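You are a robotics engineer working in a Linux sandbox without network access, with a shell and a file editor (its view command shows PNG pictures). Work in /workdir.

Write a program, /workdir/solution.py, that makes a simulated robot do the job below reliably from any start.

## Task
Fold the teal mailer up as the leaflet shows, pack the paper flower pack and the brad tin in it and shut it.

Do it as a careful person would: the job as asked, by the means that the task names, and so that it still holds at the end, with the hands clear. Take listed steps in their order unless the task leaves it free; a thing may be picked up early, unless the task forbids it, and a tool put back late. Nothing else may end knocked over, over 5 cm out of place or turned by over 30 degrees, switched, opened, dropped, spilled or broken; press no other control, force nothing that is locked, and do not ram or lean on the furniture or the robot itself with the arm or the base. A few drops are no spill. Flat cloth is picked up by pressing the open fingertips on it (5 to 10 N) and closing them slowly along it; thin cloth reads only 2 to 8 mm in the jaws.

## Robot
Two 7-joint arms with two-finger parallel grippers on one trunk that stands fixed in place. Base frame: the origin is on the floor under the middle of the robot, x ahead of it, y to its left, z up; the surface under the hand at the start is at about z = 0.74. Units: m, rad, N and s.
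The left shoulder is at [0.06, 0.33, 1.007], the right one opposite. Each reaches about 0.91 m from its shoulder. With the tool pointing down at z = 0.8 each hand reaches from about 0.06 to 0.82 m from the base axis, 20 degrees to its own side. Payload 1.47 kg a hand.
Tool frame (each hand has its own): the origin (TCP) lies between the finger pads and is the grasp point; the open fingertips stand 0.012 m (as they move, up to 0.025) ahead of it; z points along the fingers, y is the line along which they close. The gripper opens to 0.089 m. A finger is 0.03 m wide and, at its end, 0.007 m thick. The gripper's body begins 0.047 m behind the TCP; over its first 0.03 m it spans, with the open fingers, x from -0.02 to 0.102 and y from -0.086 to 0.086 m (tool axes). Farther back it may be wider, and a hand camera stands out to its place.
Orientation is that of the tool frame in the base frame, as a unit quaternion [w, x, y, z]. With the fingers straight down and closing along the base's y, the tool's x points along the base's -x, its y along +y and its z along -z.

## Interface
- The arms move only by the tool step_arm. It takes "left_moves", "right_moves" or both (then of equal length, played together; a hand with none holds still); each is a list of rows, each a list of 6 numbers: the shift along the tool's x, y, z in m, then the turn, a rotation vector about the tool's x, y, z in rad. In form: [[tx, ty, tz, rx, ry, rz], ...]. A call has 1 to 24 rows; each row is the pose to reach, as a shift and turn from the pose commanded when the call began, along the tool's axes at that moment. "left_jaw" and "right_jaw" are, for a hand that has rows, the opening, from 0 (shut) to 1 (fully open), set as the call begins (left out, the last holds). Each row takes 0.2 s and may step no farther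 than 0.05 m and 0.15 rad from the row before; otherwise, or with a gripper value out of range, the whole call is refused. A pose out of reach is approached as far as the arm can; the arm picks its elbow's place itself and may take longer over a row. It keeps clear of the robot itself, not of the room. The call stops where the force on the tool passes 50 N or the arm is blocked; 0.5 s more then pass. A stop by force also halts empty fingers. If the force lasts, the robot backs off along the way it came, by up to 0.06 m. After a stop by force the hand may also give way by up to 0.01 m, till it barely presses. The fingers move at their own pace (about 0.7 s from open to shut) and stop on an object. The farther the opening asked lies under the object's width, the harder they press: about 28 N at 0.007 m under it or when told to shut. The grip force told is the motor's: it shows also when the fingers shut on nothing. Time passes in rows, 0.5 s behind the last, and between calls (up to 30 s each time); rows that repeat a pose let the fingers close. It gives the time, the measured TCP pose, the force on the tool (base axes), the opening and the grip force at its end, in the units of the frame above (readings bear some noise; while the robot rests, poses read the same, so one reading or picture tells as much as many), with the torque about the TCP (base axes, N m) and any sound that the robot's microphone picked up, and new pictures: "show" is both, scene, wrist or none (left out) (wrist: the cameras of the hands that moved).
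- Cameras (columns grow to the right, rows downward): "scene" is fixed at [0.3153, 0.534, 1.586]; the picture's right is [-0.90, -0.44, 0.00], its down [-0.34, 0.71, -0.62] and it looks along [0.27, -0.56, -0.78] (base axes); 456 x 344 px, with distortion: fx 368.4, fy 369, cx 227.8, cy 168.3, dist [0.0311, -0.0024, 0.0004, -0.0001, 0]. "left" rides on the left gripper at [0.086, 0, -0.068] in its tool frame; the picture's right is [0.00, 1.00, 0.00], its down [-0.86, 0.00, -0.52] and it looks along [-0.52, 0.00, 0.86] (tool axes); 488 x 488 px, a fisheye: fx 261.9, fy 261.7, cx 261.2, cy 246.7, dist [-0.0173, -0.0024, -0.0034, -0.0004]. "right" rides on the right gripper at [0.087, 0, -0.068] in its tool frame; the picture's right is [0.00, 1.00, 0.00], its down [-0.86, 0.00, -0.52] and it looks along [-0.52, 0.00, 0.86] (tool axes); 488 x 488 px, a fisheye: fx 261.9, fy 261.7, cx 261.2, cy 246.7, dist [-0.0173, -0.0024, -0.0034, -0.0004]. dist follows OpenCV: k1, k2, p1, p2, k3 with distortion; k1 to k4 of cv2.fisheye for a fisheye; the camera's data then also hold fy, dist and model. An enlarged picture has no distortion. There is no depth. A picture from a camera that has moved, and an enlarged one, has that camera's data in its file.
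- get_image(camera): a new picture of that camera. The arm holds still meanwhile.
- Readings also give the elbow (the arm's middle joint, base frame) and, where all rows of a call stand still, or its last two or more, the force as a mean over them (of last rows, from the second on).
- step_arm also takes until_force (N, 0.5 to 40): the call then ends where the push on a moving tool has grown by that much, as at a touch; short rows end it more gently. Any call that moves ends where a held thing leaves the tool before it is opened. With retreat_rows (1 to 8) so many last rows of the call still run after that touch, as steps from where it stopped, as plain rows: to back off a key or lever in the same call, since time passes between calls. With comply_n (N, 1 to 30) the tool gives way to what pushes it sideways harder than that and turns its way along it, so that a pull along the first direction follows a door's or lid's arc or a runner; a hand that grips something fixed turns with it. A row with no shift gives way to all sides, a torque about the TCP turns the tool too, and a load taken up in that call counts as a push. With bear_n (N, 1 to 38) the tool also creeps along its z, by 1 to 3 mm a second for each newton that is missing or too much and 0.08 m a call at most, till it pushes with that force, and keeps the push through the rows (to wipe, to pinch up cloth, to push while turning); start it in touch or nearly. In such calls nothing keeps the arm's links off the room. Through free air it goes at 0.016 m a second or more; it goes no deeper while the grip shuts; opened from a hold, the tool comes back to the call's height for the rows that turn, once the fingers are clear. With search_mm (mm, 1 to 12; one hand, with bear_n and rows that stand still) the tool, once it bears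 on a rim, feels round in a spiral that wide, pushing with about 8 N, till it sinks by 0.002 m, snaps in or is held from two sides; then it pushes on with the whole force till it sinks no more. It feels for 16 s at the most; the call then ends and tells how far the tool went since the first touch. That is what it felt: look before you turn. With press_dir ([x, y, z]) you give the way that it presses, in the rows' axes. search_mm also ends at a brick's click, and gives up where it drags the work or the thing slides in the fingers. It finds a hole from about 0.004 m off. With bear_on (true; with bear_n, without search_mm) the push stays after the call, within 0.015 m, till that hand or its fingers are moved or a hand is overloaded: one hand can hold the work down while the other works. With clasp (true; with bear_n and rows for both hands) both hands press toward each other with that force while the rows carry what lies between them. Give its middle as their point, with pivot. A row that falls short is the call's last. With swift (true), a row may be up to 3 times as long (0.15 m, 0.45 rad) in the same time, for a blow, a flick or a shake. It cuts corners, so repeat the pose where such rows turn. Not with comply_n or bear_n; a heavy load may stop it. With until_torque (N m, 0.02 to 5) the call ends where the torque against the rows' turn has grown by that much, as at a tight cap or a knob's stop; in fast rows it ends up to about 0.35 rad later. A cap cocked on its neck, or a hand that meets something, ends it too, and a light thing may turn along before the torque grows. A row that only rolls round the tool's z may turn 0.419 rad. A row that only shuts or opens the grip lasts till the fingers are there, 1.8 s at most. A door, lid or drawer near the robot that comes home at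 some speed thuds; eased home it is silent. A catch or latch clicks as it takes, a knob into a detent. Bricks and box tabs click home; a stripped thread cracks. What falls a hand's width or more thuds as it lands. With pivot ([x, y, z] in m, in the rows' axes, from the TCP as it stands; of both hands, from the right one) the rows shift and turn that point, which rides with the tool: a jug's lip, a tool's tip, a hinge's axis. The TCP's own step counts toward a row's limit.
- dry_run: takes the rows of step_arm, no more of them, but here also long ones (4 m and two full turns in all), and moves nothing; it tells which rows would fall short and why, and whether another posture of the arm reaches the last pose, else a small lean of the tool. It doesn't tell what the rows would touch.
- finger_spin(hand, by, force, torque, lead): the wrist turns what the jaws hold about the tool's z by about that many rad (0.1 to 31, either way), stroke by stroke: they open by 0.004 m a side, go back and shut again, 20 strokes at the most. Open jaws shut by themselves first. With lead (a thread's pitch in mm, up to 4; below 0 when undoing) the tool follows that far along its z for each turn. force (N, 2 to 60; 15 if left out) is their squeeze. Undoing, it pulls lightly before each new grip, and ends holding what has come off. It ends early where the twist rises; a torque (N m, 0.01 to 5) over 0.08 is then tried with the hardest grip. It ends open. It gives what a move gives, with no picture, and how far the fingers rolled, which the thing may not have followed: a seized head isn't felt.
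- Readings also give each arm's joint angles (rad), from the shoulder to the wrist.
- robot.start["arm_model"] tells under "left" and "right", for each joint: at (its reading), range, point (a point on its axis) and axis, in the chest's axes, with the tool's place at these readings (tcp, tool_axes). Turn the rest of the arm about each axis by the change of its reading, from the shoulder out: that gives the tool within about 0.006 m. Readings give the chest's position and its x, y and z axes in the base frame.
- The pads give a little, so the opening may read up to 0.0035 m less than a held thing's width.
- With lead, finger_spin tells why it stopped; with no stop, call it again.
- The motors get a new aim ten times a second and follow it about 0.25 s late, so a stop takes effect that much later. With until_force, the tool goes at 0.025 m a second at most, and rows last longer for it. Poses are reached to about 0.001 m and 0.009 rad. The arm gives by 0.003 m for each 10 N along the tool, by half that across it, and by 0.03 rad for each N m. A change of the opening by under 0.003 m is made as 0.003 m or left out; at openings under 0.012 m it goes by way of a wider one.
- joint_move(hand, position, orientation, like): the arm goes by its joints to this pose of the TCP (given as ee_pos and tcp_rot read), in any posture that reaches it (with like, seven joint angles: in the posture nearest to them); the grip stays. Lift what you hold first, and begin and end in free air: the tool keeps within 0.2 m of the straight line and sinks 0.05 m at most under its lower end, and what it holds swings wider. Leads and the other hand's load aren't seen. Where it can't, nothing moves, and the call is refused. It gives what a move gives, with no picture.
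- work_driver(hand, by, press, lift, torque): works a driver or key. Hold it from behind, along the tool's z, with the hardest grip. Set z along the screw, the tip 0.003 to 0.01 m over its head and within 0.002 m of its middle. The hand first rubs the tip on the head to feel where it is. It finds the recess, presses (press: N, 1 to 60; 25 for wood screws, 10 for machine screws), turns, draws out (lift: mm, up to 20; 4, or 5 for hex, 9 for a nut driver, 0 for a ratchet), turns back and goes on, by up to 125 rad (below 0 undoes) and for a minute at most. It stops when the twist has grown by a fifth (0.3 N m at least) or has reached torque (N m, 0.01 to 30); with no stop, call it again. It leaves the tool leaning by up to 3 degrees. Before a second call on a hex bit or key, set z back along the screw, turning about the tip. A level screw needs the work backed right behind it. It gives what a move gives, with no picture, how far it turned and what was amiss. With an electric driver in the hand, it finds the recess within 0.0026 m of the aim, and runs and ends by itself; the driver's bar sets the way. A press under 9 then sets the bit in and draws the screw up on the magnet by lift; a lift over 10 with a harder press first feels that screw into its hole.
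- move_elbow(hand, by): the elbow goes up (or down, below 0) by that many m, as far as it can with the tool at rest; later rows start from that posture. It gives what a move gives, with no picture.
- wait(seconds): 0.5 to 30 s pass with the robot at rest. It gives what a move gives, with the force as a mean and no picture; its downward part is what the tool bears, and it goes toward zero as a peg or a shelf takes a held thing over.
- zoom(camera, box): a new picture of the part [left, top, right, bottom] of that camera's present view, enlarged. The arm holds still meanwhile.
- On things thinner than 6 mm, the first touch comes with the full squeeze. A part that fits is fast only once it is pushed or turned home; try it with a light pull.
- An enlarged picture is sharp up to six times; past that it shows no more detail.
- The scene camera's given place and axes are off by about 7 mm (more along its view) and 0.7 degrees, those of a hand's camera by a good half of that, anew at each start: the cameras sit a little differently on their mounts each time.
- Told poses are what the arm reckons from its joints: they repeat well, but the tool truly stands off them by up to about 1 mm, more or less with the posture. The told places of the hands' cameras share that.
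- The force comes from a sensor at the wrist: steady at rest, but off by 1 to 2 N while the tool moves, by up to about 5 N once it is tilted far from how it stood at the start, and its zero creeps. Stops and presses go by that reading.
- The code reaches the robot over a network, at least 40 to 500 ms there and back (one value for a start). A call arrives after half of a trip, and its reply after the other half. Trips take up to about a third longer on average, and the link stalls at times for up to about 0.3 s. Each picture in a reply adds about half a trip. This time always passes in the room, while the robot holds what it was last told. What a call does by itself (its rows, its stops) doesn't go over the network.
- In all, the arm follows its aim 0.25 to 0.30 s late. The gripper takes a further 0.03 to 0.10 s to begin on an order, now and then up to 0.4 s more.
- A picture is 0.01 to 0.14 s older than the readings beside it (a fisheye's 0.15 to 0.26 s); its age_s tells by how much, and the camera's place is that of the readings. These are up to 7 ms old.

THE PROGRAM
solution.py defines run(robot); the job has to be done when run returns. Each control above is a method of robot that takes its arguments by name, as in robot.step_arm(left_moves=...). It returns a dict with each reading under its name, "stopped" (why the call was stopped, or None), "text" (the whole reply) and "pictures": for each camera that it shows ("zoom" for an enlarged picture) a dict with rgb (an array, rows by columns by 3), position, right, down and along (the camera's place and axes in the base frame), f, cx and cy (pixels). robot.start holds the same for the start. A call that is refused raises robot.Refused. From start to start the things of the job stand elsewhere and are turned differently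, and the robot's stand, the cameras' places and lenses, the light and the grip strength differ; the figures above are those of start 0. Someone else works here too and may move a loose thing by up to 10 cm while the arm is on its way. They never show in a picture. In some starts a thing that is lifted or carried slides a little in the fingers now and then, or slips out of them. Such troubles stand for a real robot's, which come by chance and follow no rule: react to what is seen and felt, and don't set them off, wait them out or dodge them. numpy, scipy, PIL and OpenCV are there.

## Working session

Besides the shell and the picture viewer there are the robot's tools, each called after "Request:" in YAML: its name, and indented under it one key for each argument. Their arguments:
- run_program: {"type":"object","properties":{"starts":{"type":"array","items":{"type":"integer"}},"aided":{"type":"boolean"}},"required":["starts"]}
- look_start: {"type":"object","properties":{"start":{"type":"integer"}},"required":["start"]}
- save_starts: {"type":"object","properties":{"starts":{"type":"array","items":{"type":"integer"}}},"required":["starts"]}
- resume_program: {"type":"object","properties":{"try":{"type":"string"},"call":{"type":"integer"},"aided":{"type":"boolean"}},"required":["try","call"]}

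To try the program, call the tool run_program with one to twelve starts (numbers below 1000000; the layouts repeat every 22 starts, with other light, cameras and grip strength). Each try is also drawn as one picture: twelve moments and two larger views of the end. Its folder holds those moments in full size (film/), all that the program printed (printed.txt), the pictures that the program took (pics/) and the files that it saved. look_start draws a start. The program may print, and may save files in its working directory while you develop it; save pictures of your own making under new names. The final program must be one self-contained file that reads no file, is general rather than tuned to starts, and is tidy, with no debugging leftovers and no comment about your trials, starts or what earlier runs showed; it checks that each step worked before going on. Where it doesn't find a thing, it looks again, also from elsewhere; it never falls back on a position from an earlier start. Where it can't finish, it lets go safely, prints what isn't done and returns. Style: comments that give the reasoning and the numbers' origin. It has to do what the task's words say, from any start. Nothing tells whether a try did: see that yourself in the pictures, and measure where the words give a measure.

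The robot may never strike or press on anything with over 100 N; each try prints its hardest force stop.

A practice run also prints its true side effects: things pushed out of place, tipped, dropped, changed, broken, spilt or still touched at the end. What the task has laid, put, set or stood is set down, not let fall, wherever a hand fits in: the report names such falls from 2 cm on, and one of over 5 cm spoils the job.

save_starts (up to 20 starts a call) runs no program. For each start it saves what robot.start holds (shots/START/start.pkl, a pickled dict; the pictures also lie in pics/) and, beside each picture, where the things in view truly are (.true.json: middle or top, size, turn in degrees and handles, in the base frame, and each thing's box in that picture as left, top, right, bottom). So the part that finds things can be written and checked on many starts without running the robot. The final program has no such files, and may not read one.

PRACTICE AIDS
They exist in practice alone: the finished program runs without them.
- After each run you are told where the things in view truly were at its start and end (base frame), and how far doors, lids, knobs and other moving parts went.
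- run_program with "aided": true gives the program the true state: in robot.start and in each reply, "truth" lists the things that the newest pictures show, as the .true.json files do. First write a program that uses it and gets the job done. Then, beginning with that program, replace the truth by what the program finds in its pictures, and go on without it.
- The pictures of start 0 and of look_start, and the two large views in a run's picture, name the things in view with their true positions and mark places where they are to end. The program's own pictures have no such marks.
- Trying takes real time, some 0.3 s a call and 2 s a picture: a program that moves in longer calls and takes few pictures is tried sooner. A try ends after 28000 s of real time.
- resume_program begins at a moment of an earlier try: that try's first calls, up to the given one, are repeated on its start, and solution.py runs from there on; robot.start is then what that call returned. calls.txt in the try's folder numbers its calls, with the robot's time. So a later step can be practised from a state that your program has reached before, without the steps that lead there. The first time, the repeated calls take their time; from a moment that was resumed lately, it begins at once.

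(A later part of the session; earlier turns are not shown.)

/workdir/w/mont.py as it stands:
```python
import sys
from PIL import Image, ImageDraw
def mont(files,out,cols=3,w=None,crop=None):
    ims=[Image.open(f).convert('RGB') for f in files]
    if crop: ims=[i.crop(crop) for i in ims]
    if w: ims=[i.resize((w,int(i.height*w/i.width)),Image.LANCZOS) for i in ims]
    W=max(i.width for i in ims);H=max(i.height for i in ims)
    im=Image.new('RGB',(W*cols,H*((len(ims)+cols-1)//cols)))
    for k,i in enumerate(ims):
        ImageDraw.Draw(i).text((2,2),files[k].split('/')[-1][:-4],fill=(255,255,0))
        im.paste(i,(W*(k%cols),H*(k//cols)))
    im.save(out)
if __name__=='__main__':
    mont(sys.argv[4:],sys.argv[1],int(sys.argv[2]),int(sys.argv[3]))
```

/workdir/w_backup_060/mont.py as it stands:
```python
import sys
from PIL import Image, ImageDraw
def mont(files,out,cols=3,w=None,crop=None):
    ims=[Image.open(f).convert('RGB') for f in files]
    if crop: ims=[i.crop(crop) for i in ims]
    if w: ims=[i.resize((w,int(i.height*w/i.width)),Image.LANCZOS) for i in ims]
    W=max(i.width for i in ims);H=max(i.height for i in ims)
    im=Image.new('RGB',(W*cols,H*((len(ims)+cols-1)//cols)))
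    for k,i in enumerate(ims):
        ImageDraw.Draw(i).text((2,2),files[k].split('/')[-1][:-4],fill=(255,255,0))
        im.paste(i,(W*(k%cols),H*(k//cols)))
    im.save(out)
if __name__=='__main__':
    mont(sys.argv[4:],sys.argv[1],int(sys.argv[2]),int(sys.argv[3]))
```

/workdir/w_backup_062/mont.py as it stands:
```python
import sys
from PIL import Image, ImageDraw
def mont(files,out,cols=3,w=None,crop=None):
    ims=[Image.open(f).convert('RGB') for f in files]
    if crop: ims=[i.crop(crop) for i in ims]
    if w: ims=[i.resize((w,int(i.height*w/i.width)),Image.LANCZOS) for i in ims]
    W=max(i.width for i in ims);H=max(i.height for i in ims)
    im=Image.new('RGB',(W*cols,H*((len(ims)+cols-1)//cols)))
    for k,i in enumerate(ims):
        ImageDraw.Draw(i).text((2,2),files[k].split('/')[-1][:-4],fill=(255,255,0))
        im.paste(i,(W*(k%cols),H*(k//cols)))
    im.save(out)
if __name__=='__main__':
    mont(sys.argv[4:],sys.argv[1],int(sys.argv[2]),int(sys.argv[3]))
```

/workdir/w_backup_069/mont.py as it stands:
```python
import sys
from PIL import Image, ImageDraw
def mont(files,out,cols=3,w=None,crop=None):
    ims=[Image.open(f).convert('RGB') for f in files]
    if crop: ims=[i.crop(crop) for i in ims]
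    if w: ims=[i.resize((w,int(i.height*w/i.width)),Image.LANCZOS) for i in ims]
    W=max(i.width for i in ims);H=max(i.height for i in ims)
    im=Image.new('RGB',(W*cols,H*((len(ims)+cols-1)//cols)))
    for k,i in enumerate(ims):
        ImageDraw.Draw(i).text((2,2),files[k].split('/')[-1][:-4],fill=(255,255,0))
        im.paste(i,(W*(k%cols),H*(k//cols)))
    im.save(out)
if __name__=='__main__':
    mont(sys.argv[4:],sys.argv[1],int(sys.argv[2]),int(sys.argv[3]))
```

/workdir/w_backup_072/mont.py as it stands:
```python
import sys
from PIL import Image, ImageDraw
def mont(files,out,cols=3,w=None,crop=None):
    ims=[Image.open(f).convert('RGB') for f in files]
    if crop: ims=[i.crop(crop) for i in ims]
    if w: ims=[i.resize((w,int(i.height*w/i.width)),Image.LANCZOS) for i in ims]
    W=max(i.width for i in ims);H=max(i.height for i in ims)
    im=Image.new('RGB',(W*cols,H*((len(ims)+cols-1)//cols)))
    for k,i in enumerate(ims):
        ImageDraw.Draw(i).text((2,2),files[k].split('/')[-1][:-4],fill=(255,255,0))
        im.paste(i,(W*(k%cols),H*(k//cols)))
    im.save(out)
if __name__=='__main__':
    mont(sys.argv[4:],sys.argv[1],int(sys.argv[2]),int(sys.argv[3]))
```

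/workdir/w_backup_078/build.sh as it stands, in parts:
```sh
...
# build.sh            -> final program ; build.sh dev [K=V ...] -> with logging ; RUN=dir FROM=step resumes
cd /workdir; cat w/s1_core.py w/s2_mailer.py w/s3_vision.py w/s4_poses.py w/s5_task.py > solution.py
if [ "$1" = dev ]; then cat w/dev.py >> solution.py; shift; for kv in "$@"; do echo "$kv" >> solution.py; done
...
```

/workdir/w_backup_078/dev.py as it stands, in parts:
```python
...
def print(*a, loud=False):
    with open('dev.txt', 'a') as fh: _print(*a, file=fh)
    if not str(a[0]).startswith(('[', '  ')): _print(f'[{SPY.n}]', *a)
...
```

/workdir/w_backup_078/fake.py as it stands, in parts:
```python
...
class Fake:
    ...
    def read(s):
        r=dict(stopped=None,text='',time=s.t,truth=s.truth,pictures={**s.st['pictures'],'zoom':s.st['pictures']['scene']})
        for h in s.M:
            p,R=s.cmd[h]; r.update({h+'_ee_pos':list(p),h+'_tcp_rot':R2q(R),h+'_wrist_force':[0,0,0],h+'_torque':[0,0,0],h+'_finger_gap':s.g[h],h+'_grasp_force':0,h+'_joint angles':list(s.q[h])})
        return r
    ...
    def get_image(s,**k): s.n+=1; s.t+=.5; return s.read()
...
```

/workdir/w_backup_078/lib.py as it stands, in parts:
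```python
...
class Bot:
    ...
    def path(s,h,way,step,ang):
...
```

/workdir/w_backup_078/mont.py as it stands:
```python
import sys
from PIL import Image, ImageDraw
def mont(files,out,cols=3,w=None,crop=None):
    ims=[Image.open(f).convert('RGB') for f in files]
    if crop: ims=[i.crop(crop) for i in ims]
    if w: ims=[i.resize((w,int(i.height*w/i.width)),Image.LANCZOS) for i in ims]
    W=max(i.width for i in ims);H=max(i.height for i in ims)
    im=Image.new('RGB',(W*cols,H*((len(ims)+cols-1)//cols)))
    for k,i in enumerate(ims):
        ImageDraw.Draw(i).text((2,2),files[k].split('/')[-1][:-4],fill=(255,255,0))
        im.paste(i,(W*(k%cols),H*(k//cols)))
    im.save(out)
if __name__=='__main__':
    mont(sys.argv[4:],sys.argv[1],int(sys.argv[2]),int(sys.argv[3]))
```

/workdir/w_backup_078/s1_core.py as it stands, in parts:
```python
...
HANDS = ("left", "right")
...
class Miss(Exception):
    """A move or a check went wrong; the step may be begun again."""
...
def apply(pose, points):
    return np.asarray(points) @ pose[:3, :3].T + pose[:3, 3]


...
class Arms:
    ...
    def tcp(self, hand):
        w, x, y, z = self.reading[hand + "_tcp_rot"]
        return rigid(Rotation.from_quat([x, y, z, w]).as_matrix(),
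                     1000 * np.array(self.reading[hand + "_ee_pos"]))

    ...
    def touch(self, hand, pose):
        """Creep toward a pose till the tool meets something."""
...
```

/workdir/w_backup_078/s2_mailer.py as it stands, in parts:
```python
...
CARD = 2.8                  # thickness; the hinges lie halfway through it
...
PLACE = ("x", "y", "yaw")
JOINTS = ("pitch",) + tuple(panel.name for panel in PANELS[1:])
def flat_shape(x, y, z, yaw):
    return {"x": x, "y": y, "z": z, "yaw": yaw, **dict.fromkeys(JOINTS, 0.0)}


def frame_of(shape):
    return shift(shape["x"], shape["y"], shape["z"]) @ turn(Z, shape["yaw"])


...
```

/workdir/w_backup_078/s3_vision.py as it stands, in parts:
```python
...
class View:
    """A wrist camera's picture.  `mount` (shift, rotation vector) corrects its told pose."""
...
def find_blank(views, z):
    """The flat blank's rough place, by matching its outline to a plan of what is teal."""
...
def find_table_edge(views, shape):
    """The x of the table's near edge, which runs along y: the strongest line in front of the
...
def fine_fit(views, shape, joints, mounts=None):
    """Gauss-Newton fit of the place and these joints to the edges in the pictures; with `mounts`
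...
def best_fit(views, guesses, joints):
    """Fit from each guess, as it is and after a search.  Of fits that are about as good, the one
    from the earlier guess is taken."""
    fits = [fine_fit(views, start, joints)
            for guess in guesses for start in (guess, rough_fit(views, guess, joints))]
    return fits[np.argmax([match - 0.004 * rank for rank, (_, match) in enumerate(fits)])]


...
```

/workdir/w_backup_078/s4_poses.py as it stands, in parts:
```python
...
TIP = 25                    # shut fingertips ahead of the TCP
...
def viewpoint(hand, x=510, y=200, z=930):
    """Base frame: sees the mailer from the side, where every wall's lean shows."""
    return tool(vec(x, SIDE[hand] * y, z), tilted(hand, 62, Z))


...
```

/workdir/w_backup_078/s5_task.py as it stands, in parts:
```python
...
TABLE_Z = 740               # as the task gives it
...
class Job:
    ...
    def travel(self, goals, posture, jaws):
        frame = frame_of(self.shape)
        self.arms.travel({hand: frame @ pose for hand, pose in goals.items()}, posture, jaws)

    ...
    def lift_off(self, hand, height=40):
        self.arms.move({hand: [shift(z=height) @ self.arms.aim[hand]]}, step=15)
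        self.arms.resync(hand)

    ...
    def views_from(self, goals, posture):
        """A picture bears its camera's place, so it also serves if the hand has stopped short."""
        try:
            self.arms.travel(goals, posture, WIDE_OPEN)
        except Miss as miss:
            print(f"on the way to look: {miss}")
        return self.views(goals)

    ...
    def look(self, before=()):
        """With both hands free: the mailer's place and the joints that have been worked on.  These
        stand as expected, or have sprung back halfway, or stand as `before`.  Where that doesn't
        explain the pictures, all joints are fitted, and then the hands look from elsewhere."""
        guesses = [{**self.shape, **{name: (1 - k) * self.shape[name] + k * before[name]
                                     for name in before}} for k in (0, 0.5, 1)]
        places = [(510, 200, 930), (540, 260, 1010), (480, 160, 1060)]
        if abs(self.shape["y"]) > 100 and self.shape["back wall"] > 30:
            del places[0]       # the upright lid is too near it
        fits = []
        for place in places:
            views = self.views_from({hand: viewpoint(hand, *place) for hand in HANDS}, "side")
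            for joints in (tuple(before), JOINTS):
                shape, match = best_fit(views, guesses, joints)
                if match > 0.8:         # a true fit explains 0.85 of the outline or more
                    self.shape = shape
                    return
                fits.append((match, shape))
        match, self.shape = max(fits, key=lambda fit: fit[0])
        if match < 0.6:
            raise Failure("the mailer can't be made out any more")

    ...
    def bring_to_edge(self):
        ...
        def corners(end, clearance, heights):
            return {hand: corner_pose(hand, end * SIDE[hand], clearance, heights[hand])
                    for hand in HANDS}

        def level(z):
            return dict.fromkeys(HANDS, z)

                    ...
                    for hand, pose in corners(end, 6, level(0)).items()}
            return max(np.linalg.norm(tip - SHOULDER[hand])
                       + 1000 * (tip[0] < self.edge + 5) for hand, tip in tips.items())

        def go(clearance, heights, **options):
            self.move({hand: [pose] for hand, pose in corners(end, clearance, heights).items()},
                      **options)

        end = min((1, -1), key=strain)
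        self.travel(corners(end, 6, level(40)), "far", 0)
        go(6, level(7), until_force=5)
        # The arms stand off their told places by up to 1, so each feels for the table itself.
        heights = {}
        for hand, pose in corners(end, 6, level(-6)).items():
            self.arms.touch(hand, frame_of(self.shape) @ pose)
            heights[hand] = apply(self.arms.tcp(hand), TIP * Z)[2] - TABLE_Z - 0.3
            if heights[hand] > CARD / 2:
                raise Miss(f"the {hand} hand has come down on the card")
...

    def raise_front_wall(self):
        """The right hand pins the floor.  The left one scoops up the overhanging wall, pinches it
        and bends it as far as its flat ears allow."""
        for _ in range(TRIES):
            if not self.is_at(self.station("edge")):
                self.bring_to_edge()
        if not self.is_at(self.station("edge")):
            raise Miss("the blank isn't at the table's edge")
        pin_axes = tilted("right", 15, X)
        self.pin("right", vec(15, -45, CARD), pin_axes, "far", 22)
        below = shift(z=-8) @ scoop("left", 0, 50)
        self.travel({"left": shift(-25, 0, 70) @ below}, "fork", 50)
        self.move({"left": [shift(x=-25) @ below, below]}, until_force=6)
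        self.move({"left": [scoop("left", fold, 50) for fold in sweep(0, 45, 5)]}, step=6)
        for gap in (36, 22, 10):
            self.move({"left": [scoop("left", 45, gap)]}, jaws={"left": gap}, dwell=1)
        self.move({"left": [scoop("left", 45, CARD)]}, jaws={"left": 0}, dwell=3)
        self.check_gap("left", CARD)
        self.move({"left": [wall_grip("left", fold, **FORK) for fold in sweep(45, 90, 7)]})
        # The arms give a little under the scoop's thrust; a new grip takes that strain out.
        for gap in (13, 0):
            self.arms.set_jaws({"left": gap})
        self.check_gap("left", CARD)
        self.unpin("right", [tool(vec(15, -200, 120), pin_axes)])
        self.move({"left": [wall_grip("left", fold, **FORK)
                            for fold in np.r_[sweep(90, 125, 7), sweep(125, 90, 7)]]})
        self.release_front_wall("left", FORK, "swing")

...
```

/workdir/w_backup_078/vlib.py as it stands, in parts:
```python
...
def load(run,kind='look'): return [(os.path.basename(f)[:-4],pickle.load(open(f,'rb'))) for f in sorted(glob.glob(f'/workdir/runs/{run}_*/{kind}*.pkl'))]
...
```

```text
truly, parts that move: teal mailer right inner wall turns from 90 (shut) to 0 (open) degrees: 0 at the start, 0 to 109.5 on the way, 93.3 at the end; teal mailer right wall top turns from 90 (shut) to 0 (open) degrees: 0 at the start, 0 to 98.7 on the way, 86 at the end; teal mailer right front ear turns from 90 (shut) to 0 (open) degrees: -0 at the start, -0 to 172 on the way, 89.5 at the end; teal mailer right outer wall turns from 90 (shut) to 0 (open) degrees: -0 at the start, -0 to 90.4 on the way, 89.6 at the end; teal mailer right back ear turns from 90 (shut) to 0 (open) degrees: 0 at the start, 0 to 172 on the way, 89.5 at the end; teal mailer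 front wall turns from 90 (shut) to 0 (open) degrees: 0 at the start, -0.1 to 91.7 on the way, 89.1 at the end; teal mailer left front ear turns from 90 (shut) to 0 (open) degrees: -0 at the start, -0 to 172 on the way, 89.5 at the end; teal mailer back wall turns from 90 (shut) to 0 (open) degrees: -0 at the start, -0 to 136.2 on the way, 91.2 at the end

start 3022: the program ran to its end; ended at 978 s after 518 calls; force stops 0; side effects: none; picture: runs/080_start3022/film.png
truly, at the start (base frame, m): teal mailer middle [0.51, -0.024, 0.741], turned -82.0 degrees; paper flower pack middle [0.509, 0.353, 0.749], turned -17.0 degrees; teal mailer inside top [0.514, -0.024, 0.743], turned -82.0 degrees; brad tin middle [0.579, -0.311, 0.749], turned 151.0 degrees; teal mailer left inner wall middle [0.485, 0.16, 0.741], turned to 0.0 degrees (shut 90.0, open 0.0); teal mailer left wall top middle [0.49, 0.127, 0.741], turned to 0.0 degrees (shut 90.0, open 0.0); teal mailer left outer wall middle [0.494, 0.094, 0.741], turned to -0.0 degrees (shut 90.0, open 0.0); teal mailer left front ear middle [0.414, 0.072, 0.741], turned to -0.0 degrees (shut 90.0, open 0.0); teal mailer left back ear middle [0.577, 0.094, 0.741], turned to 0.0 degrees (shut 90.0, open 0.0); teal mailer right front ear middle [0.442, -0.143, 0.741], turned to -0.0 degrees (shut 90.0, open 0.0); teal mailer right inner wall middle [0.535, -0.209, 0.741], turned to 0.0 degrees (shut 90.0, open 0.0); teal mailer right wall top middle [0.53, -0.176, 0.741], turned to 0.0 degrees (shut 90.0, open 0.0); teal mailer front wall middle [0.427, -0.035, 0.741], turned to 0.0 degrees (shut 90.0, open 0.0); teal mailer right outer wall middle [0.526, -0.142, 0.741], turned to -0.0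 degrees (shut 90.0, open 0.0); teal mailer back wall middle [0.593, -0.013, 0.741], turned to -0.0 degrees (shut 90.0, open 0.0); teal mailer left lid wing middle [0.662, 0.097, 0.741], turned to 0.0 degrees (shut 90.0, open 0.0)
truly, at the end (base frame, m): teal mailer right wall top middle [0.498, -0.086, 0.803], turned to 88.0 degrees (shut 90.0, open 0.0); teal mailer left wall top middle [0.495, 0.084, 0.803], turned to 89.4 degrees (shut 90.0, open 0.0); teal mailer right outer wall middle [0.498, -0.09, 0.772], turned to 89.5 degrees (shut 90.0, open 0.0); teal mailer right lid wing middle [0.498, -0.079, 0.78], turned to 88.9 degrees (shut 90.0, open 0.0); teal mailer left outer wall middle [0.495, 0.087, 0.772], turned to 89.5 degrees (shut 90.0, open 0.0); teal mailer left lid wing middle [0.496, 0.076, 0.78], turned to 88.9 degrees (shut 90.0, open 0.0); teal mailer right inner wall middle [0.497, -0.083, 0.773], turned to 91.3 degrees (shut 90.0, open 0.0); teal mailer left inner wall middle [0.495, 0.08, 0.773], turned to 90.0 degrees (shut 90.0, open 0.0); teal mailer lid middle [0.497, -0.001, 0.802], turned to 89.4 degrees (shut 90.0, open 0.0); teal mailer back wall middle [0.549, 0.0, 0.772], turned to 91.3 degrees (shut 90.0, open 0.0); teal mailer front wall middle [0.442, -0.002, 0.772], turned to 89.1 degrees (shut 90.0, open 0.0)
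truly, parts that move: teal mailer left inner wall turns from 90 (shut) to 0 (open) degrees: 0 at the start, 0 to 110 on the way, 90 at the end; teal mailer left wall top turns from 90 (shut) to 0 (open) degrees: 0 at the start, 0 to 99.2 on the way, 89.4 at the end; teal mailer left outer wall turns from 90 (shut) to 0 (open) degrees: -0 at the start, -1 to 90.4 on the way, 89.5 at the end; teal mailer left front ear turns from 90 (shut) to 0 (open) degrees: -0 at the start, -0 to 172 on the way, 89.5 at the end; teal mailer left back ear turns from 90 (shut) to 0 (open) degrees: 0 at the start, -0.3 to 172 on the way, 89.5 at the end; teal mailer right front ear turns from 90 (shut) to 0 (open) degrees: -0 at the start, -0.1 to 172 on the way, 89.5 at the end; teal mailer right inner wall turns from 90 (shut) to 0 (open) degrees: 0 at the start, 0 to 109.8 on the way, 91.3 at the end; teal mailer right wall top turns from 90 (shut) to 0 (open) degrees: 0 at the start, 0 to 99 on the way, 88 at the end
```

```bash
cd /workdir; p=runs/079_start3001/pics; python3 w/mont.py w/m3001.png 3 488 $p/010_left.png $p/029_left.png $p/031_left.png $p/047_left.png $p/056_left.png $p/058_left.png; for n in 029 031 056 058; do cut -c1-60 $p/${n}_left.json; echo; done
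```

```text
{"position": [0.7456, 0.2766, 0.9307], "right": [-0.5865, -0

{"position": [0.7469, 0.2721, 0.8658], "right": [-0.5863, -0

{"position": [0.7446, 0.2692, 0.9302], "right": [-0.6146, -0

{"position": [0.8223, 0.3348, 0.8645], "right": [-0.5577, -0
```

View /workdir/w/m3001.png

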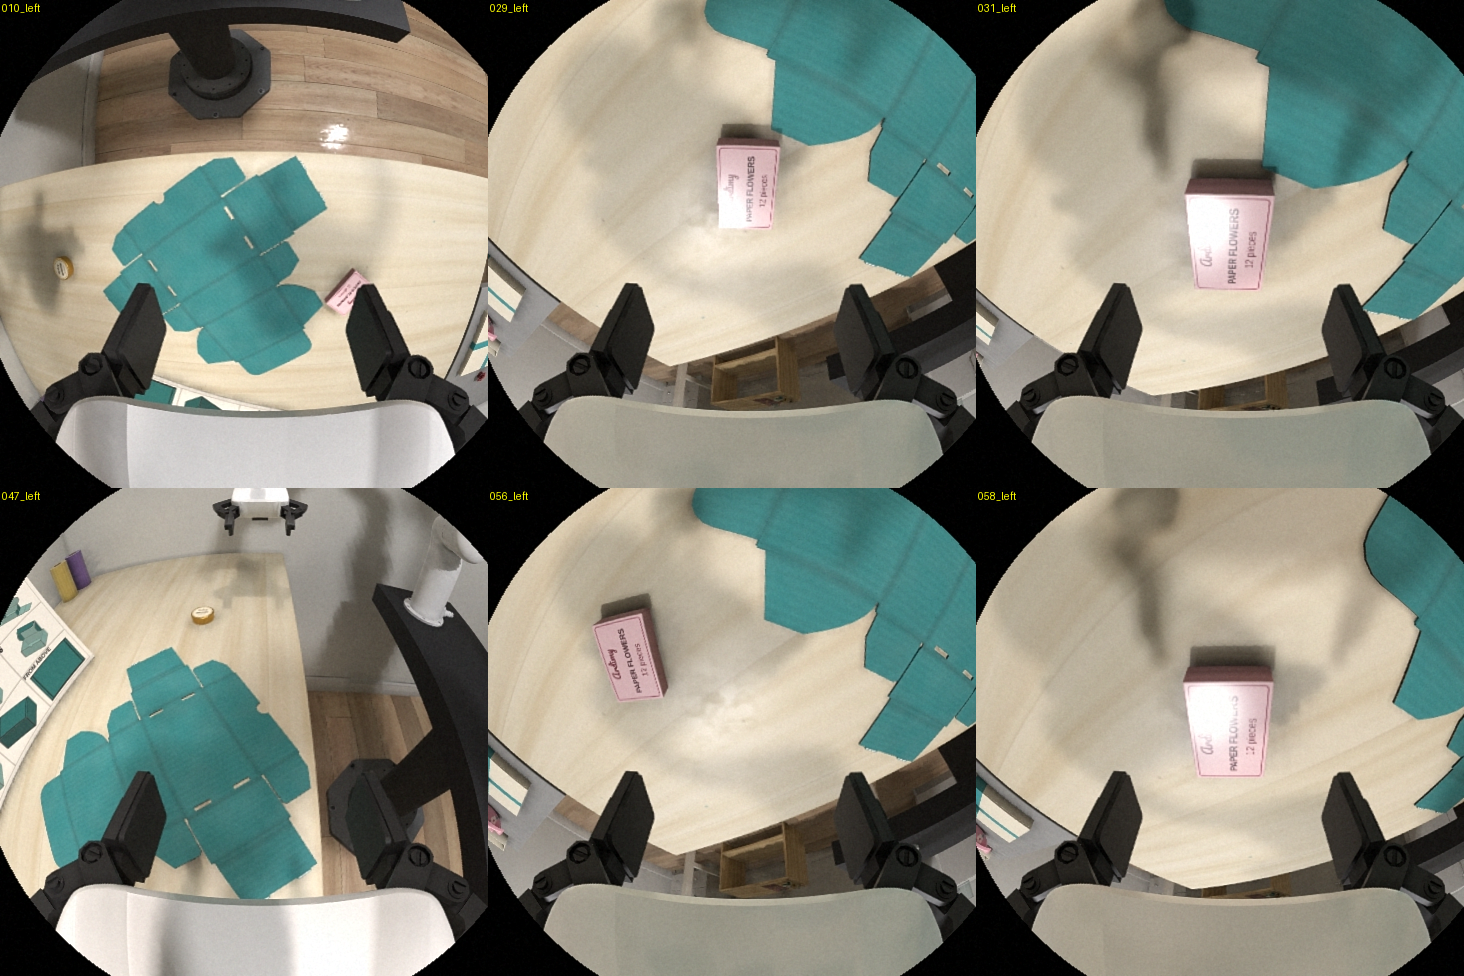

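View /workdir/runs/080_start3013/film.png

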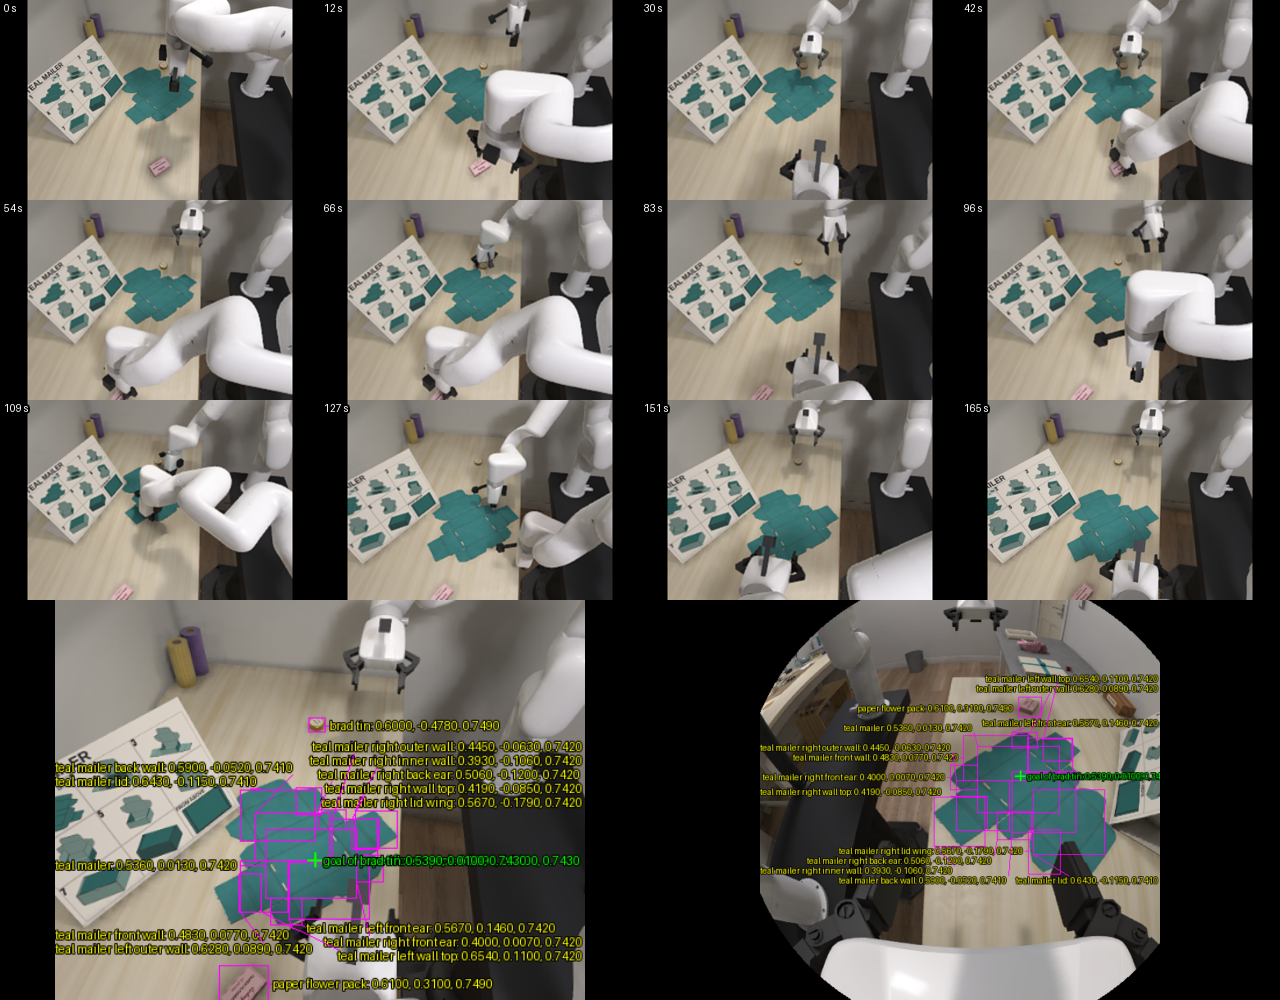

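```bash
cd /workdir; ls runs/080_start3013/pics | grep png | tr '\n' ' '; echo; sed -n 50,100p runs/080_start3013/calls.txt | tr '\n' ';'; cat w/dev.py; cat w/lg.sh; cat w/pr.sh
```

```text
000_left.png 000_right.png 000_scene.png 010_left.png 011_right.png 019_left.png 020_right.png 028_left.png 030_left.png 048_right.png 050_right.png 071_left.png 072_right.png 105_left.png 106_right.png 112_left.png 113_right.png 119_left.png 120_right.png 
50 78.8 s joint_move;51 80.1 s joint_move;52 81.3 s joint_move;53 82.6 s joint_move;54 83.9 s joint_move;55 85.1 s joint_move;56 86.8 s step_arm;57 86.9 s get_image;58 87.1 s get_image;59 89.7 s step_arm;60 91.9 s joint_move;61 94.1 s joint_move;62 96.4 s joint_move;63 98.6 s joint_move;64 101.9 s step_arm;65 103.9 s step_arm;66 105.8 s step_arm;67 106.7 s step_arm;68 108.6 s step_arm;69 109.5 s step_arm;70 110.5 s step_arm;71 111.6 s step_arm;72 117.1 s step_arm;73 122.6 s step_arm;74 127.0 s step_arm;75 128.1 s step_arm;76 129.7 s step_arm;77 132.0 s step_arm;78 134.2 s joint_move;79 136.3 s joint_move;80 138.5 s joint_move;81 140.7 s joint_move;82 142.3 s step_arm;83 142.5 s get_image;84 142.6 s get_image;85 147.7 s step_arm;86 148.6 s joint_move;87 149.6 s joint_move;88 151.3 s step_arm;89 151.4 s get_image;90 151.6 s get_image;91 156.6 s step_arm;92 157.5 s joint_move;93 158.5 s joint_move;94 160.2 s step_arm;95 160.3 s get_image;96 160.4 s get_image;97 165.4 s step_arm;

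# ======================= development only =======================
import pickle, sys, time as _time
CHEAT = False
_print = print
def print(*a, loud=False):
    with open('dev.txt', 'a') as fh: _print(*a, file=fh)
    if not str(a[0]).startswith(('[', '  ')): _print(f'[{SPY.n}]', *a)
FROM = None      # name of the step to begin with when resuming
UNTIL = None
np.set_printoptions(precision=1, suppress=True, linewidth=200)
TN = {'tuck flap': 'flap', 'left lid wing': 'left wing', 'right lid wing': 'right wing'}
short = lambda k: ''.join(w[0] for w in k.split()).upper() if ' ' in k else k


class Spy:
    def __init__(s, robot):
        s.r = robot; s.Refused = robot.Refused; s.start = robot.start; s.n = 0; s.T = {}; s.fresh = set(); s.note(robot.start)
        s.pics = []
    def note(s, r):
        t = r.get('truth')
        if t:
            for x in (t['things'] if isinstance(t, dict) else t):
                k = x['name'].replace('teal mailer ', ''); k = TN.get(k, k); s.T[k] = x; s.fresh.add(k)
    def __getattr__(s, name):
        def call(**k):
            if name != 'get_image': s.fresh = set()
            r = getattr(s.r, name)(**k); s.n += 1; s.note(r)
            if name == 'get_image': s.pics.append((k['camera'], r['pictures'][k['camera']]))
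            else:
                f = sys._getframe(); o = []
                while f:
                    if f.f_code.co_filename == __file__ and f.f_code.co_name not in ('call', '_call', 'run', '<lambda>', 'move'): o.append(f.f_code.co_name[:12])
                    f = f.f_back
                job = s.job; out = f'{s.n} {name[0]} ' + '>'.join([x for i,x in enumerate(o) if x not in o[:i]][:2][::-1])
                F = frame_of(job.shape) if job.shape else np.eye(4)
                for h in HANDS:
                    if h + '_moves' in k or k.get('hand') == h or np.abs(r[h + '_wrist_force']).max() > 4:
                        w, x, y, z = r[h + '_tcp_rot']; T = rigid(Rotation.from_quat([x, y, z, w]).as_matrix(), 1000 * np.array(r[h + '_ee_pos']))
                        out += f" {h[0].upper()}{apply(np.linalg.inv(F) @ T, TIP * Z)} F{np.array(r[h + '_wrist_force'])} g{1000 * r[h + '_finger_gap']:.1f} e{np.linalg.norm((T - job.arms.aim[h])[:3, 3]):.1f}"
                        if name == 'joint_move': out += f" q{np.round(r[h + '_joint angles'], 2).tolist()}"
                        with open('q.txt', 'a') as fh: fh.write(f"{s.n} {h} {POST_NOW.get(h)} {'>'.join(o[::-1])} " + ' '.join(f'{v:.2f}' for v in list(r[h + '_joint angles']) + list(r[h + '_elbow'])) + '\n')
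                x = [l for l in r['text'].split('\n') if not l.startswith(('left_', 'right_', 'chest', 'time', 'taken', 'stops so')) and l.strip() and 'joints allow' not in l]
                if x: out += ' | ' + ' '.join(x)[:200]
                if s.fresh: out += ' || ' + s.brief()
                with open('log.txt', 'a') as fh: fh.write(' '.join(out.split()).replace('[ ', '[').replace(' ]', ']') + '\n')
            return r
        return call
    def brief(s):
        m = s.T.get('teal mailer'); o = ''
        if 'teal mailer' in s.fresh: o = f"M({1000*m['centre'][0]:.0f},{1000*m['centre'][1]:.0f},{wrap(m['yaw']+90):.0f},t{m['tilt']}) "
        return o + ' '.join(f"{short(k)}={v['now']:.0f}" for k, v in s.T.items() if k in s.fresh and abs(v.get('now', 0)) > .9)
    def shape(s, old):
        m = s.T['teal mailer']; out = dict(old)
        out.update(x=1000 * m['centre'][0], y=1000 * m['centre'][1], yaw=wrap(m['yaw'] + 90))
        for pair in ('outer wall', 'wall top', 'back ear'):
            a, b = 'left ' + pair, 'right ' + pair
            if a in s.fresh and b in s.fresh and pair == 'outer wall':
                d = np.array(s.T[a]['pivot']) - s.T[b]['pivot']; out['yaw'] = np.degrees(np.arctan2(d[1], d[0])) - 90
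        for k in out:
            if k in s.fresh and 'now' in s.T[k]: out[k] = s.T[k]['now']
        return out


class DevJob(Job):
    def record(s, kind, before, joints=()):
        spy = s.arms.robot; true = spy.shape(s.shape) if spy.T else None
        pickle.dump(dict(kind=kind, pics=spy.pics, before=before, after=s.shape, true=true, T=spy.T, fresh=spy.fresh, joints=joints, mounts=s.mounts, edge=s.edge), open(f'look{spy.n:03d}.pkl', 'wb')); spy.pics = []
        names = PLACE + tuple(joints)
        if true: print(f'[{spy.n}] {kind}', ' '.join(f"{short(k)}={true[k]:.0f}({s.shape[k] - true[k]:+.1f}{'' if k in spy.fresh or k in PLACE else '?'})" for k in names))
        else: print(f'[{spy.n}] {kind}', ' '.join(f"{short(k)}={s.shape[k]:.1f}" for k in names))
        if CHEAT and true: s.shape = true
    def survey(s):
        if FROM is None:
            super().survey(); s.record('survey', None); T = s.arms.robot.T
            print('  edge', s.edge, s.mounts, [(t.place, t.name in T and T[t.name]['centre'][:2], t.name in T and T[t.name]['yaw']) for t in s.things])
        else:
            st = pickle.loads(STATE); s.shape, s.edge, s.mounts = st['shape'], st['edge'], st['mounts']
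            for t, p in zip(s.things, st['places']): t.place = p
    def look(s, joints=()):
        before = dict(s.shape)
        try: super().look(joints)
        except Failure:
            if not (CHEAT and s.arms.robot.T): raise
            print('  LOST')
        finally: s.record('look', before, tuple(joints))
    def glance(s, joints):
        before = dict(s.shape); e = s.shape = super().glance(joints)
        s.record('wall', before, joints); s.shape = before
        return e
    def steps(s):
        on = FROM is None
        for step in super().steps():
            on = on or step[0] == FROM
            if not on: continue
            print(f'[{s.arms.robot.n}] == {step[0]}')
            pickle.dump(dict(shape={k: float(v) for k, v in s.shape.items()}, edge=s.edge, mounts=s.mounts, places=[t.place for t in s.things], n=s.arms.robot.n), open(f"state_{step[0].replace(' ', '_')}.pkl", 'wb'))
            yield step
            if step[0] == UNTIL: return


POST_NOW = {}
_cp = Arms._change_posture
def _cp_logged(a, hand, goal):
    POST_NOW[hand] = '-'; _cp(a, hand, goal); POST_NOW[hand] = ([k for k, v in POSTURES.items() if np.allclose(v, goal)] + ['?'])[0]
Arms._change_posture = _cp_logged
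_find = Thing.find
def _find_logged(thing, views, z, edge, *a):
    p = _find(thing, views, z, edge, *a); spy = SPY; t = spy.T.get(thing.name)
    if len(spy.pics) <= 2:
        pickle.dump(dict(kind='thing', name=thing.name, pics=spy.pics, T=spy.T, fresh=spy.fresh, mounts=spy.job.mounts, z=z), open(f'thing{spy.n:03d}.pkl', 'wb')); spy.pics = []
    true = t and vec(1000 * t['centre'][0], 1000 * t['centre'][1], wrap(t['yaw'], 180))
    print(f'[{spy.n}]   {thing.name}', p, '' if t is None or p is None else (p - true) * (1, 1, thing.oblong))
    return true if CHEAT and t and thing.name in spy.fresh else p
Thing.find = _find_logged


def run(robot):
    global SPY
    SPY = Spy(robot); job = SPY.job = DevJob(SPY)
    try: job.run(); print('ALL DONE', SPY.n)
    except (Failure, Miss) as trouble:
        job.steps = lambda: Job.steps(job); job.give_up(trouble)


def run_probe(robot):
    global SPY
    SPY = Spy(robot); job = SPY.job = DevJob(SPY); job.survey()
    try: probe(job)
    except (Failure, Miss) as trouble: print(f"Not done: {trouble}")
#!/bin/bash
# lg.sh [from to] : log lines of the newest run (or RUN=nnn) without the travel calls
cd /workdir; d=$(ls -dt runs/${RUN}*/ | head -1); echo $d
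if [ -z "$1" ]; then cut -c1-250 $d/dev.txt; else awk -v a=$1 -v b=$2 '$1>=a && $1<=b' $d/log.txt | if [ -z "$ALL" ]; then grep -v -E '^[0-9]+ [sj] ([a-z_>]*travel|travel>_change_post|[a-z_]*>park) [^|]*(\|\| .*)?$'; else cat; fi | cut -c1-${W:-200}; fi
#!/bin/bash
# pr.sh probe.py K=V...  (RUN, FROM in env)
cd /workdir; p=$1; shift; w/build.sh dev "CHEAT=False" "run=run_probe" "$@"; cat $p >> solution.py
```

```bash
cd /workdir; cat > solution.py <<'E'
import numpy as np
def run(robot):
    r = robot.start
    for h in ("left", "right"):
        print(h, r[h + "_ee_pos"], r[h + "_tcp_rot"], r[h + "_wrist_force"], r[h + "_finger_gap"], r[h + "_joint angles"])
    print(r.get("stopped"))
    for cam in ("left", "right"):
        r = robot.get_image(camera=cam)
        t = r.get("truth")
        for x in (t["things"] if isinstance(t, dict) else t or []):
            if x["name"] == "teal mailer":
                print(cam, x["centre"], x["yaw"], x.get("tilt"))
E
```

```text
(no output)
```

Request:
resume_program:
  try: "080_start3013"
  call: 71
  aided: true

```text
start 3013: the program ran to its end; ended at 112 s after 2 calls; force stops 0; side effects: none; picture: runs/081_start3013/film.png
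truly, at the start (base frame, m): teal mailer middle [0.531, -0.203, 0.741], turned -129.0 degrees; paper flower pack middle [0.49, 0.183, 0.749], turned 43.0 degrees; teal mailer inside top [0.534, -0.206, 0.743], turned -129.0 degrees; brad tin middle [0.563, -0.444, 0.749], turned 137.0 degrees; teal mailer right inner wall middle [0.414, -0.348, 0.741], turned to 0.0 degrees (shut 90.0, open 0.0); teal mailer left front ear middle [0.534, -0.067, 0.741], turned to -0.0 degrees (shut 90.0, open 0.0); teal mailer right wall top middle [0.435, -0.322, 0.741], turned to 0.0 degrees (shut 90.0, open 0.0); teal mailer right back ear middle [0.527, -0.34, 0.741], turned to 0.0 degrees (shut 90.0, open 0.0); teal mailer right outer wall middle [0.456, -0.296, 0.741], turned to -0.0 degrees (shut 90.0, open 0.0); teal mailer right lid wing middle [0.598, -0.385, 0.741], turned to 0.0 degrees (shut 90.0, open 0.0); teal mailer front wall middle [0.465, -0.151, 0.741], turned to 0.0 degrees (shut 90.0, open 0.0); teal mailer left outer wall middle [0.605, -0.111, 0.741], turned to -0.0 degrees (shut 90.0, open 0.0); teal mailer left wall top middle [0.627, -0.084, 0.741], turned to 0.0 degrees (shut 90.0, open 0.0); teal mailer left inner wall middle [0.648, -0.059, 0.741], turned to 0.0 degrees (shut 90.0, open 0.0); teal mailer right front ear middle [0.398, -0.236, 0.741], turned to -0.0 degrees (shut 90.0, open 0.0); teal mailer back wall middle [0.596, -0.256, 0.741], turned to -0.0 degrees (shut 90.0, open 0.0)
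truly, at the end (base frame, m): teal mailer middle [0.531, -0.203, 0.741], turned -129.0 degrees; paper flower pack middle [0.61, 0.31, 0.749], turned 60.0 degrees; teal mailer inside top [0.534, -0.206, 0.743], turned -129.0 degrees; brad tin middle [0.6, -0.478, 0.749], turned 137.0 degrees; teal mailer left front ear middle [0.534, -0.067, 0.741], turned to -0.0 degrees (shut 90.0, open 0.0); teal mailer right back ear middle [0.527, -0.34, 0.741], turned to 0.0 degrees (shut 90.0, open 0.0); teal mailer left wall top middle [0.627, -0.084, 0.741], turned to 0.0 degrees (shut 90.0, open 0.0); teal mailer right wall top middle [0.435, -0.322, 0.741], turned to 0.0 degrees (shut 90.0, open 0.0); teal mailer left outer wall middle [0.605, -0.111, 0.741], turned to -0.0 degrees (shut 90.0, open 0.0); teal mailer right outer wall middle [0.456, -0.296, 0.741], turned to -0.0 degrees (shut 90.0, open 0.0); teal mailer right inner wall middle [0.414, -0.348, 0.741], turned to 0.0 degrees (shut 90.0, open 0.0); teal mailer left inner wall middle [0.648, -0.059, 0.741], turned to 0.0 degrees (shut 90.0, open 0.0); teal mailer right lid wing middle [0.598, -0.385, 0.741], turned to 0.0 degrees (shut 90.0, open 0.0); teal mailer front wall middle [0.465, -0.151, 0.741], turned to 0.0 degrees (shut 90.0, open 0.0); teal mailer back wall middle [0.596, -0.256, 0.741], turned to -0.0 degrees (shut 90.0, open 0.0); teal mailer left back ear middle [0.663, -0.171, 0.741], turned to 0.0 degrees (shut 90.0, open 0.0)
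truly, parts that move: teal mailer right inner wall turns from 90 (shut) to 0 (open) degrees: 0 at the start, 0 to 0 on the way, 0 at the end; teal mailer left front ear turns from 90 (shut) to 0 (open) degrees: -0 at the start, -0 to -0 on the way, -0 at the end; teal mailer right wall top turns from 90 (shut) to 0 (open) degrees: 0 at the start, 0 to 0 on the way, 0 at the end; teal mailer right back ear turns from 90 (shut) to 0 (open) degrees: 0 at the start, 0 to 0 on the way, 0 at the end; teal mailer right outer wall turns from 90 (shut) to 0 (open) degrees: -0 at the start, -0 to -0 on the way, -0 at the end; teal mailer right lid wing turns from 90 (shut) to 0 (open) degrees: 0 at the start, 0 to 0 on the way, 0 at the end; teal mailer front wall turns from 90 (shut) to 0 (open) degrees: 0 at the start, 0 to 0 on the way, 0 at the end; teal mailer left outer wall turns from 90 (shut) to 0 (open) degrees: -0 at the start, -0 to -0 on the way, -0 at the end
left [0.5646, -0.0484, 0.7648] [0.0, 0.943, -0.332, -0.001] [-0.3, 0.0, 0.3] 0.0 [0.487, 0.801, 0.204, 1.491, -0.192, 0.873, 0.077]
right [0.4959, -0.3618, 0.7643] [-0.002, 0.944, -0.331, 0.001] [0.2, -0.6, 1.0] 0.0 [0.012, 0.274, -0.082, 2.374, 0.054, 0.494, 0.562]
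None
left [0.531, -0.203, 0.741] -129.0 0
right [0.531, -0.203, 0.741] -129.0 0
```

Request:
resume_program:
  try: "080_start3013"
  call: 72
  aided: true

```text
start 3013: the program ran to its end; ended at 118 s after 2 calls; force stops 0; side effects: mailer left front ear is still touched; mailer right back ear is still touched; mailer right side is still touched; picture: runs/082_start3013/film.png
truly, at the start (base frame, m): teal mailer middle [0.531, -0.203, 0.741], turned -129.0 degrees; paper flower pack middle [0.49, 0.183, 0.749], turned 43.0 degrees; teal mailer inside top [0.534, -0.206, 0.743], turned -129.0 degrees; brad tin middle [0.563, -0.444, 0.749], turned 137.0 degrees; teal mailer right inner wall middle [0.414, -0.348, 0.741], turned to 0.0 degrees (shut 90.0, open 0.0); teal mailer left front ear middle [0.534, -0.067, 0.741], turned to -0.0 degrees (shut 90.0, open 0.0); teal mailer right wall top middle [0.435, -0.322, 0.741], turned to 0.0 degrees (shut 90.0, open 0.0); teal mailer right back ear middle [0.527, -0.34, 0.741], turned to 0.0 degrees (shut 90.0, open 0.0); teal mailer right outer wall middle [0.456, -0.296, 0.741], turned to -0.0 degrees (shut 90.0, open 0.0); teal mailer right lid wing middle [0.598, -0.385, 0.741], turned to 0.0 degrees (shut 90.0, open 0.0); teal mailer front wall middle [0.465, -0.151, 0.741], turned to 0.0 degrees (shut 90.0, open 0.0); teal mailer left outer wall middle [0.605, -0.111, 0.741], turned to -0.0 degrees (shut 90.0, open 0.0); teal mailer left wall top middle [0.627, -0.084, 0.741], turned to 0.0 degrees (shut 90.0, open 0.0); teal mailer left inner wall middle [0.648, -0.059, 0.741], turned to 0.0 degrees (shut 90.0, open 0.0); teal mailer right front ear middle [0.398, -0.236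, 0.741], turned to -0.0 degrees (shut 90.0, open 0.0); teal mailer back wall middle [0.596, -0.256, 0.741], turned to -0.0 degrees (shut 90.0, open 0.0)
truly, at the end (base frame, m): teal mailer middle [0.505, -0.14, 0.742], turned -123.0 degrees; paper flower pack middle [0.61, 0.31, 0.749], turned 60.0 degrees; teal mailer inside top [0.509, -0.142, 0.743], turned -123.0 degrees; brad tin middle [0.6, -0.478, 0.749], turned 137.0 degrees; teal mailer left front ear middle [0.494, -0.004, 0.742], turned to -0.1 degrees (shut 90.0, open 0.0); teal mailer right back ear middle [0.516, -0.276, 0.742], turned to 0.0 degrees (shut 90.0, open 0.0); teal mailer right wall top middle [0.423, -0.269, 0.742], turned to 0.0 degrees (shut 90.0, open 0.0); teal mailer right outer wall middle [0.441, -0.24, 0.742], turned to 0.0 degrees (shut 90.0, open 0.0); teal mailer right inner wall middle [0.405, -0.297, 0.742], turned to 0.0 degrees (shut 90.0, open 0.0); teal mailer left outer wall middle [0.569, -0.04, 0.742], turned to 0.0 degrees (shut 90.0, open 0.0); teal mailer right lid wing middle [0.592, -0.313, 0.742], turned to 0.0 degrees (shut 90.0, open 0.0); teal mailer left wall top middle [0.588, -0.011, 0.742], turned to -0.0 degrees (shut 90.0, open 0.0); teal mailer left inner wall middle [0.606, 0.017, 0.742], turned to -0.0 degrees (shut 90.0, open 0.0); teal mailer front wall middle [0.435, -0.095, 0.742], turned to -0.1 degrees (shut 90.0, open 0.0); teal mailer back wall middle [0.576, -0.185, 0.742], turned to 0.0 degrees (shut 90.0, open 0.0); teal mailer right front ear middle [0.377, -0.187, 0.742], turned to 0.0 degrees (shut 90.0, open 0.0)
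truly, parts that move: teal mailer right inner wall turns from 90 (shut) to 0 (open) degrees: 0 at the start, 0 to 0 on the way, 0 at the end; teal mailer left front ear turns from 90 (shut) to 0 (open) degrees: -0 at the start, -0.1 to -0 on the way, -0.1 at the end; teal mailer right wall top turns from 90 (shut) to 0 (open) degrees: 0 at the start, 0 to 0 on the way, 0 at the end; teal mailer right back ear turns from 90 (shut) to 0 (open) degrees: 0 at the start, 0 to 0 on the way, 0 at the end; teal mailer right outer wall turns from 90 (shut) to 0 (open) degrees: -0 at the start, -0 to -0 on the way, 0 at the end; teal mailer right lid wing turns from 90 (shut) to 0 (open) degrees: 0 at the start, 0 to 0 on the way, 0 at the end; teal mailer front wall turns from 90 (shut) to 0 (open) degrees: 0 at the start, -0.1 to 0 on the way, -0.1 at the end; teal mailer left outer wall turns from 90 (shut) to 0 (open) degrees: -0 at the start, -0 to -0 on the way, 0 at the end
left [0.4872, 0.0226, 0.7672] [0.0, 0.974, -0.226, 0.002] [2.1, 0.2, 4.7] 0.0 [0.45, 0.49, 0.178, 2.018, -0.14, 0.641, 0.265]
right [0.4875, -0.298, 0.7643] [0.001, 0.974, -0.228, -0.002] [-0.5, -2.8, 0.2] 0.0 [0.091, 0.255, -0.016, 2.398, 0.009, 0.492, 0.529]
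None
left [0.505, -0.14, 0.742] -123.0 0
right [0.505, -0.14, 0.742] -123.0 0
```

```bash
cd /workdir; python3 - <<'E'
import re
p='w/s5_task.py'; s=open(p).read()
old=s[s.index("        end = min((1, -1), key=strain)\n"):s.index("    def raise_front_wall(self):")]
new='''        def tip_height(hand):
            return apply(self.arms.tcp(hand), TIP * Z)[2] - TABLE_Z

        end = min((1, -1), key=strain)
        self.travel(corners(end, 6, level(40)), "far", 0)
        go(6, level(7), until_force=5)
        # The arms stand off their told places by up to 1, so each feels for the table itself.
        heights = {}
        for hand, pose in corners(end, 6, level(-6)).items():
            self.arms.touch(hand, frame_of(self.shape) @ pose)
            heights[hand] = tip_height(hand) - 0.3
            if heights[hand] > CARD / 2:
                raise Miss(f"the {hand} hand has come down on the card")
            self.lift_off(hand, 7)
        go(6, heights, step=4)
        # Squeezed, the card would slip under a tip: the cage has play till it has come to rest.
        for self.shape in way:
            go(2, heights, step=5)
            if any(tip_height(hand) > heights[hand] + CARD / 2 for hand in HANDS):
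                print("a tip has ridden up on the blank")
                break
        else:
            go(1, heights, step=1)
        go(3, level(30), step=10)
        self.look()

'''
new=new.replace('''        for self.shape in way:
            go(2''','''        for shape in way:
            self.shape = shape
            go(2''')
s=s.replace(old,new)
old='''            views = self.views_from({hand: viewpoint(hand, *place) for hand in HANDS}, "side")
            for joints in (tuple(before), JOINTS):
                shape, match = best_fit(views, guesses, joints)
'''
new='''            views = self.views_from({hand: viewpoint(hand, *place) for hand in HANDS}, "side")
            # While most of the mailer is flat, its outline finds it anywhere on the table.
            blank = find_blank(views, TABLE_Z) if self.shape["back wall"] < 30 else None
            if blank is not None:
                guesses.append({**self.shape, **{name: blank[name] for name in PLACE}})
            for joints in (tuple(before), JOINTS):
                shape, match = best_fit(views, guesses, joints)
'''
assert old in s
s=s.replace(old,new)
open(p,'w').write(s)
E
cat > w/t_3013.py <<'E'
import sys,json,time,numpy as np
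from PIL import Image
sys.path.insert(0,'/workdir')
src=''.join(open(f'/workdir/w/{f}.py').read() for f in ('s1_core','s2_mailer','s3_vision','s4_poses','s5_task'))
exec(src)
d='/workdir/runs/080_start3013/pics/'
def view(n,m):
    p=json.load(open(d+n+'.json')); p['rgb']=np.array(Image.open(d+n+'.png').convert('RGB')); h=n.split('_')[1]
    return View(h,p,m[h])
m={h:np.zeros(6) for h in HANDS}
top=[view('010_left',m),view('011_right',m)]; sides=[view('019_left',m),view('020_right',m)]
s=find_blank(top,740); s,k=fine_fit(top+sides,s,(),m); print({n:round(s[n],1) for n in PLACE},k,m, find_table_edge(top,s))
for a,b in (('071_left','072_right'),('105_left','106_right'),('112_left','113_right'),('119_left','120_right')):
    v=[view(a,m),view(b,m)]; t=time.time(); f=find_blank(v,740); t=time.time()-t
    g,k=best_fit(v,[flat_shape(452,0,740,0),f],())
    print(a,round(t,2),[f[n] for n in PLACE],{n:round(g[n],1) for n in PLACE},round(k,2))
E
python3 w/t_3013.py
```

```text
{'x': np.float64(530.1), 'y': np.float64(-204.7), 'yaw': np.float64(-38.9)} 0.9180633147113594 {'left': array([  4.92838513,  -4.87241333, -10.88094404,   0.30800381,
        -0.32069004,  -0.43865955]), 'right': array([-1.6777249 ,  0.53030106, -4.093544  , -0.0485921 , -0.10929979,
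       -0.31293878])} 332.0
071_left 0.13 [np.int64(528), np.int64(-208), -40] {'x': np.float64(530.2), 'y': np.float64(-204.8), 'yaw': np.float64(-38.9)} 0.88
105_left 0.14 [np.int64(536), np.int64(12), -52] {'x': np.float64(535.9), 'y': np.float64(12.7), 'yaw': np.float64(-50.2)} 0.9
112_left 0.14 [np.int64(536), np.int64(12), -52] {'x': np.float64(535.5), 'y': np.float64(12.5), 'yaw': np.float64(-50.2)} 0.96
119_left 0.13 [np.int64(536), np.int64(12), -52] {'x': np.float64(535.8), 'y': np.float64(12.7), 'yaw': np.float64(-50.2)} 0.85
```

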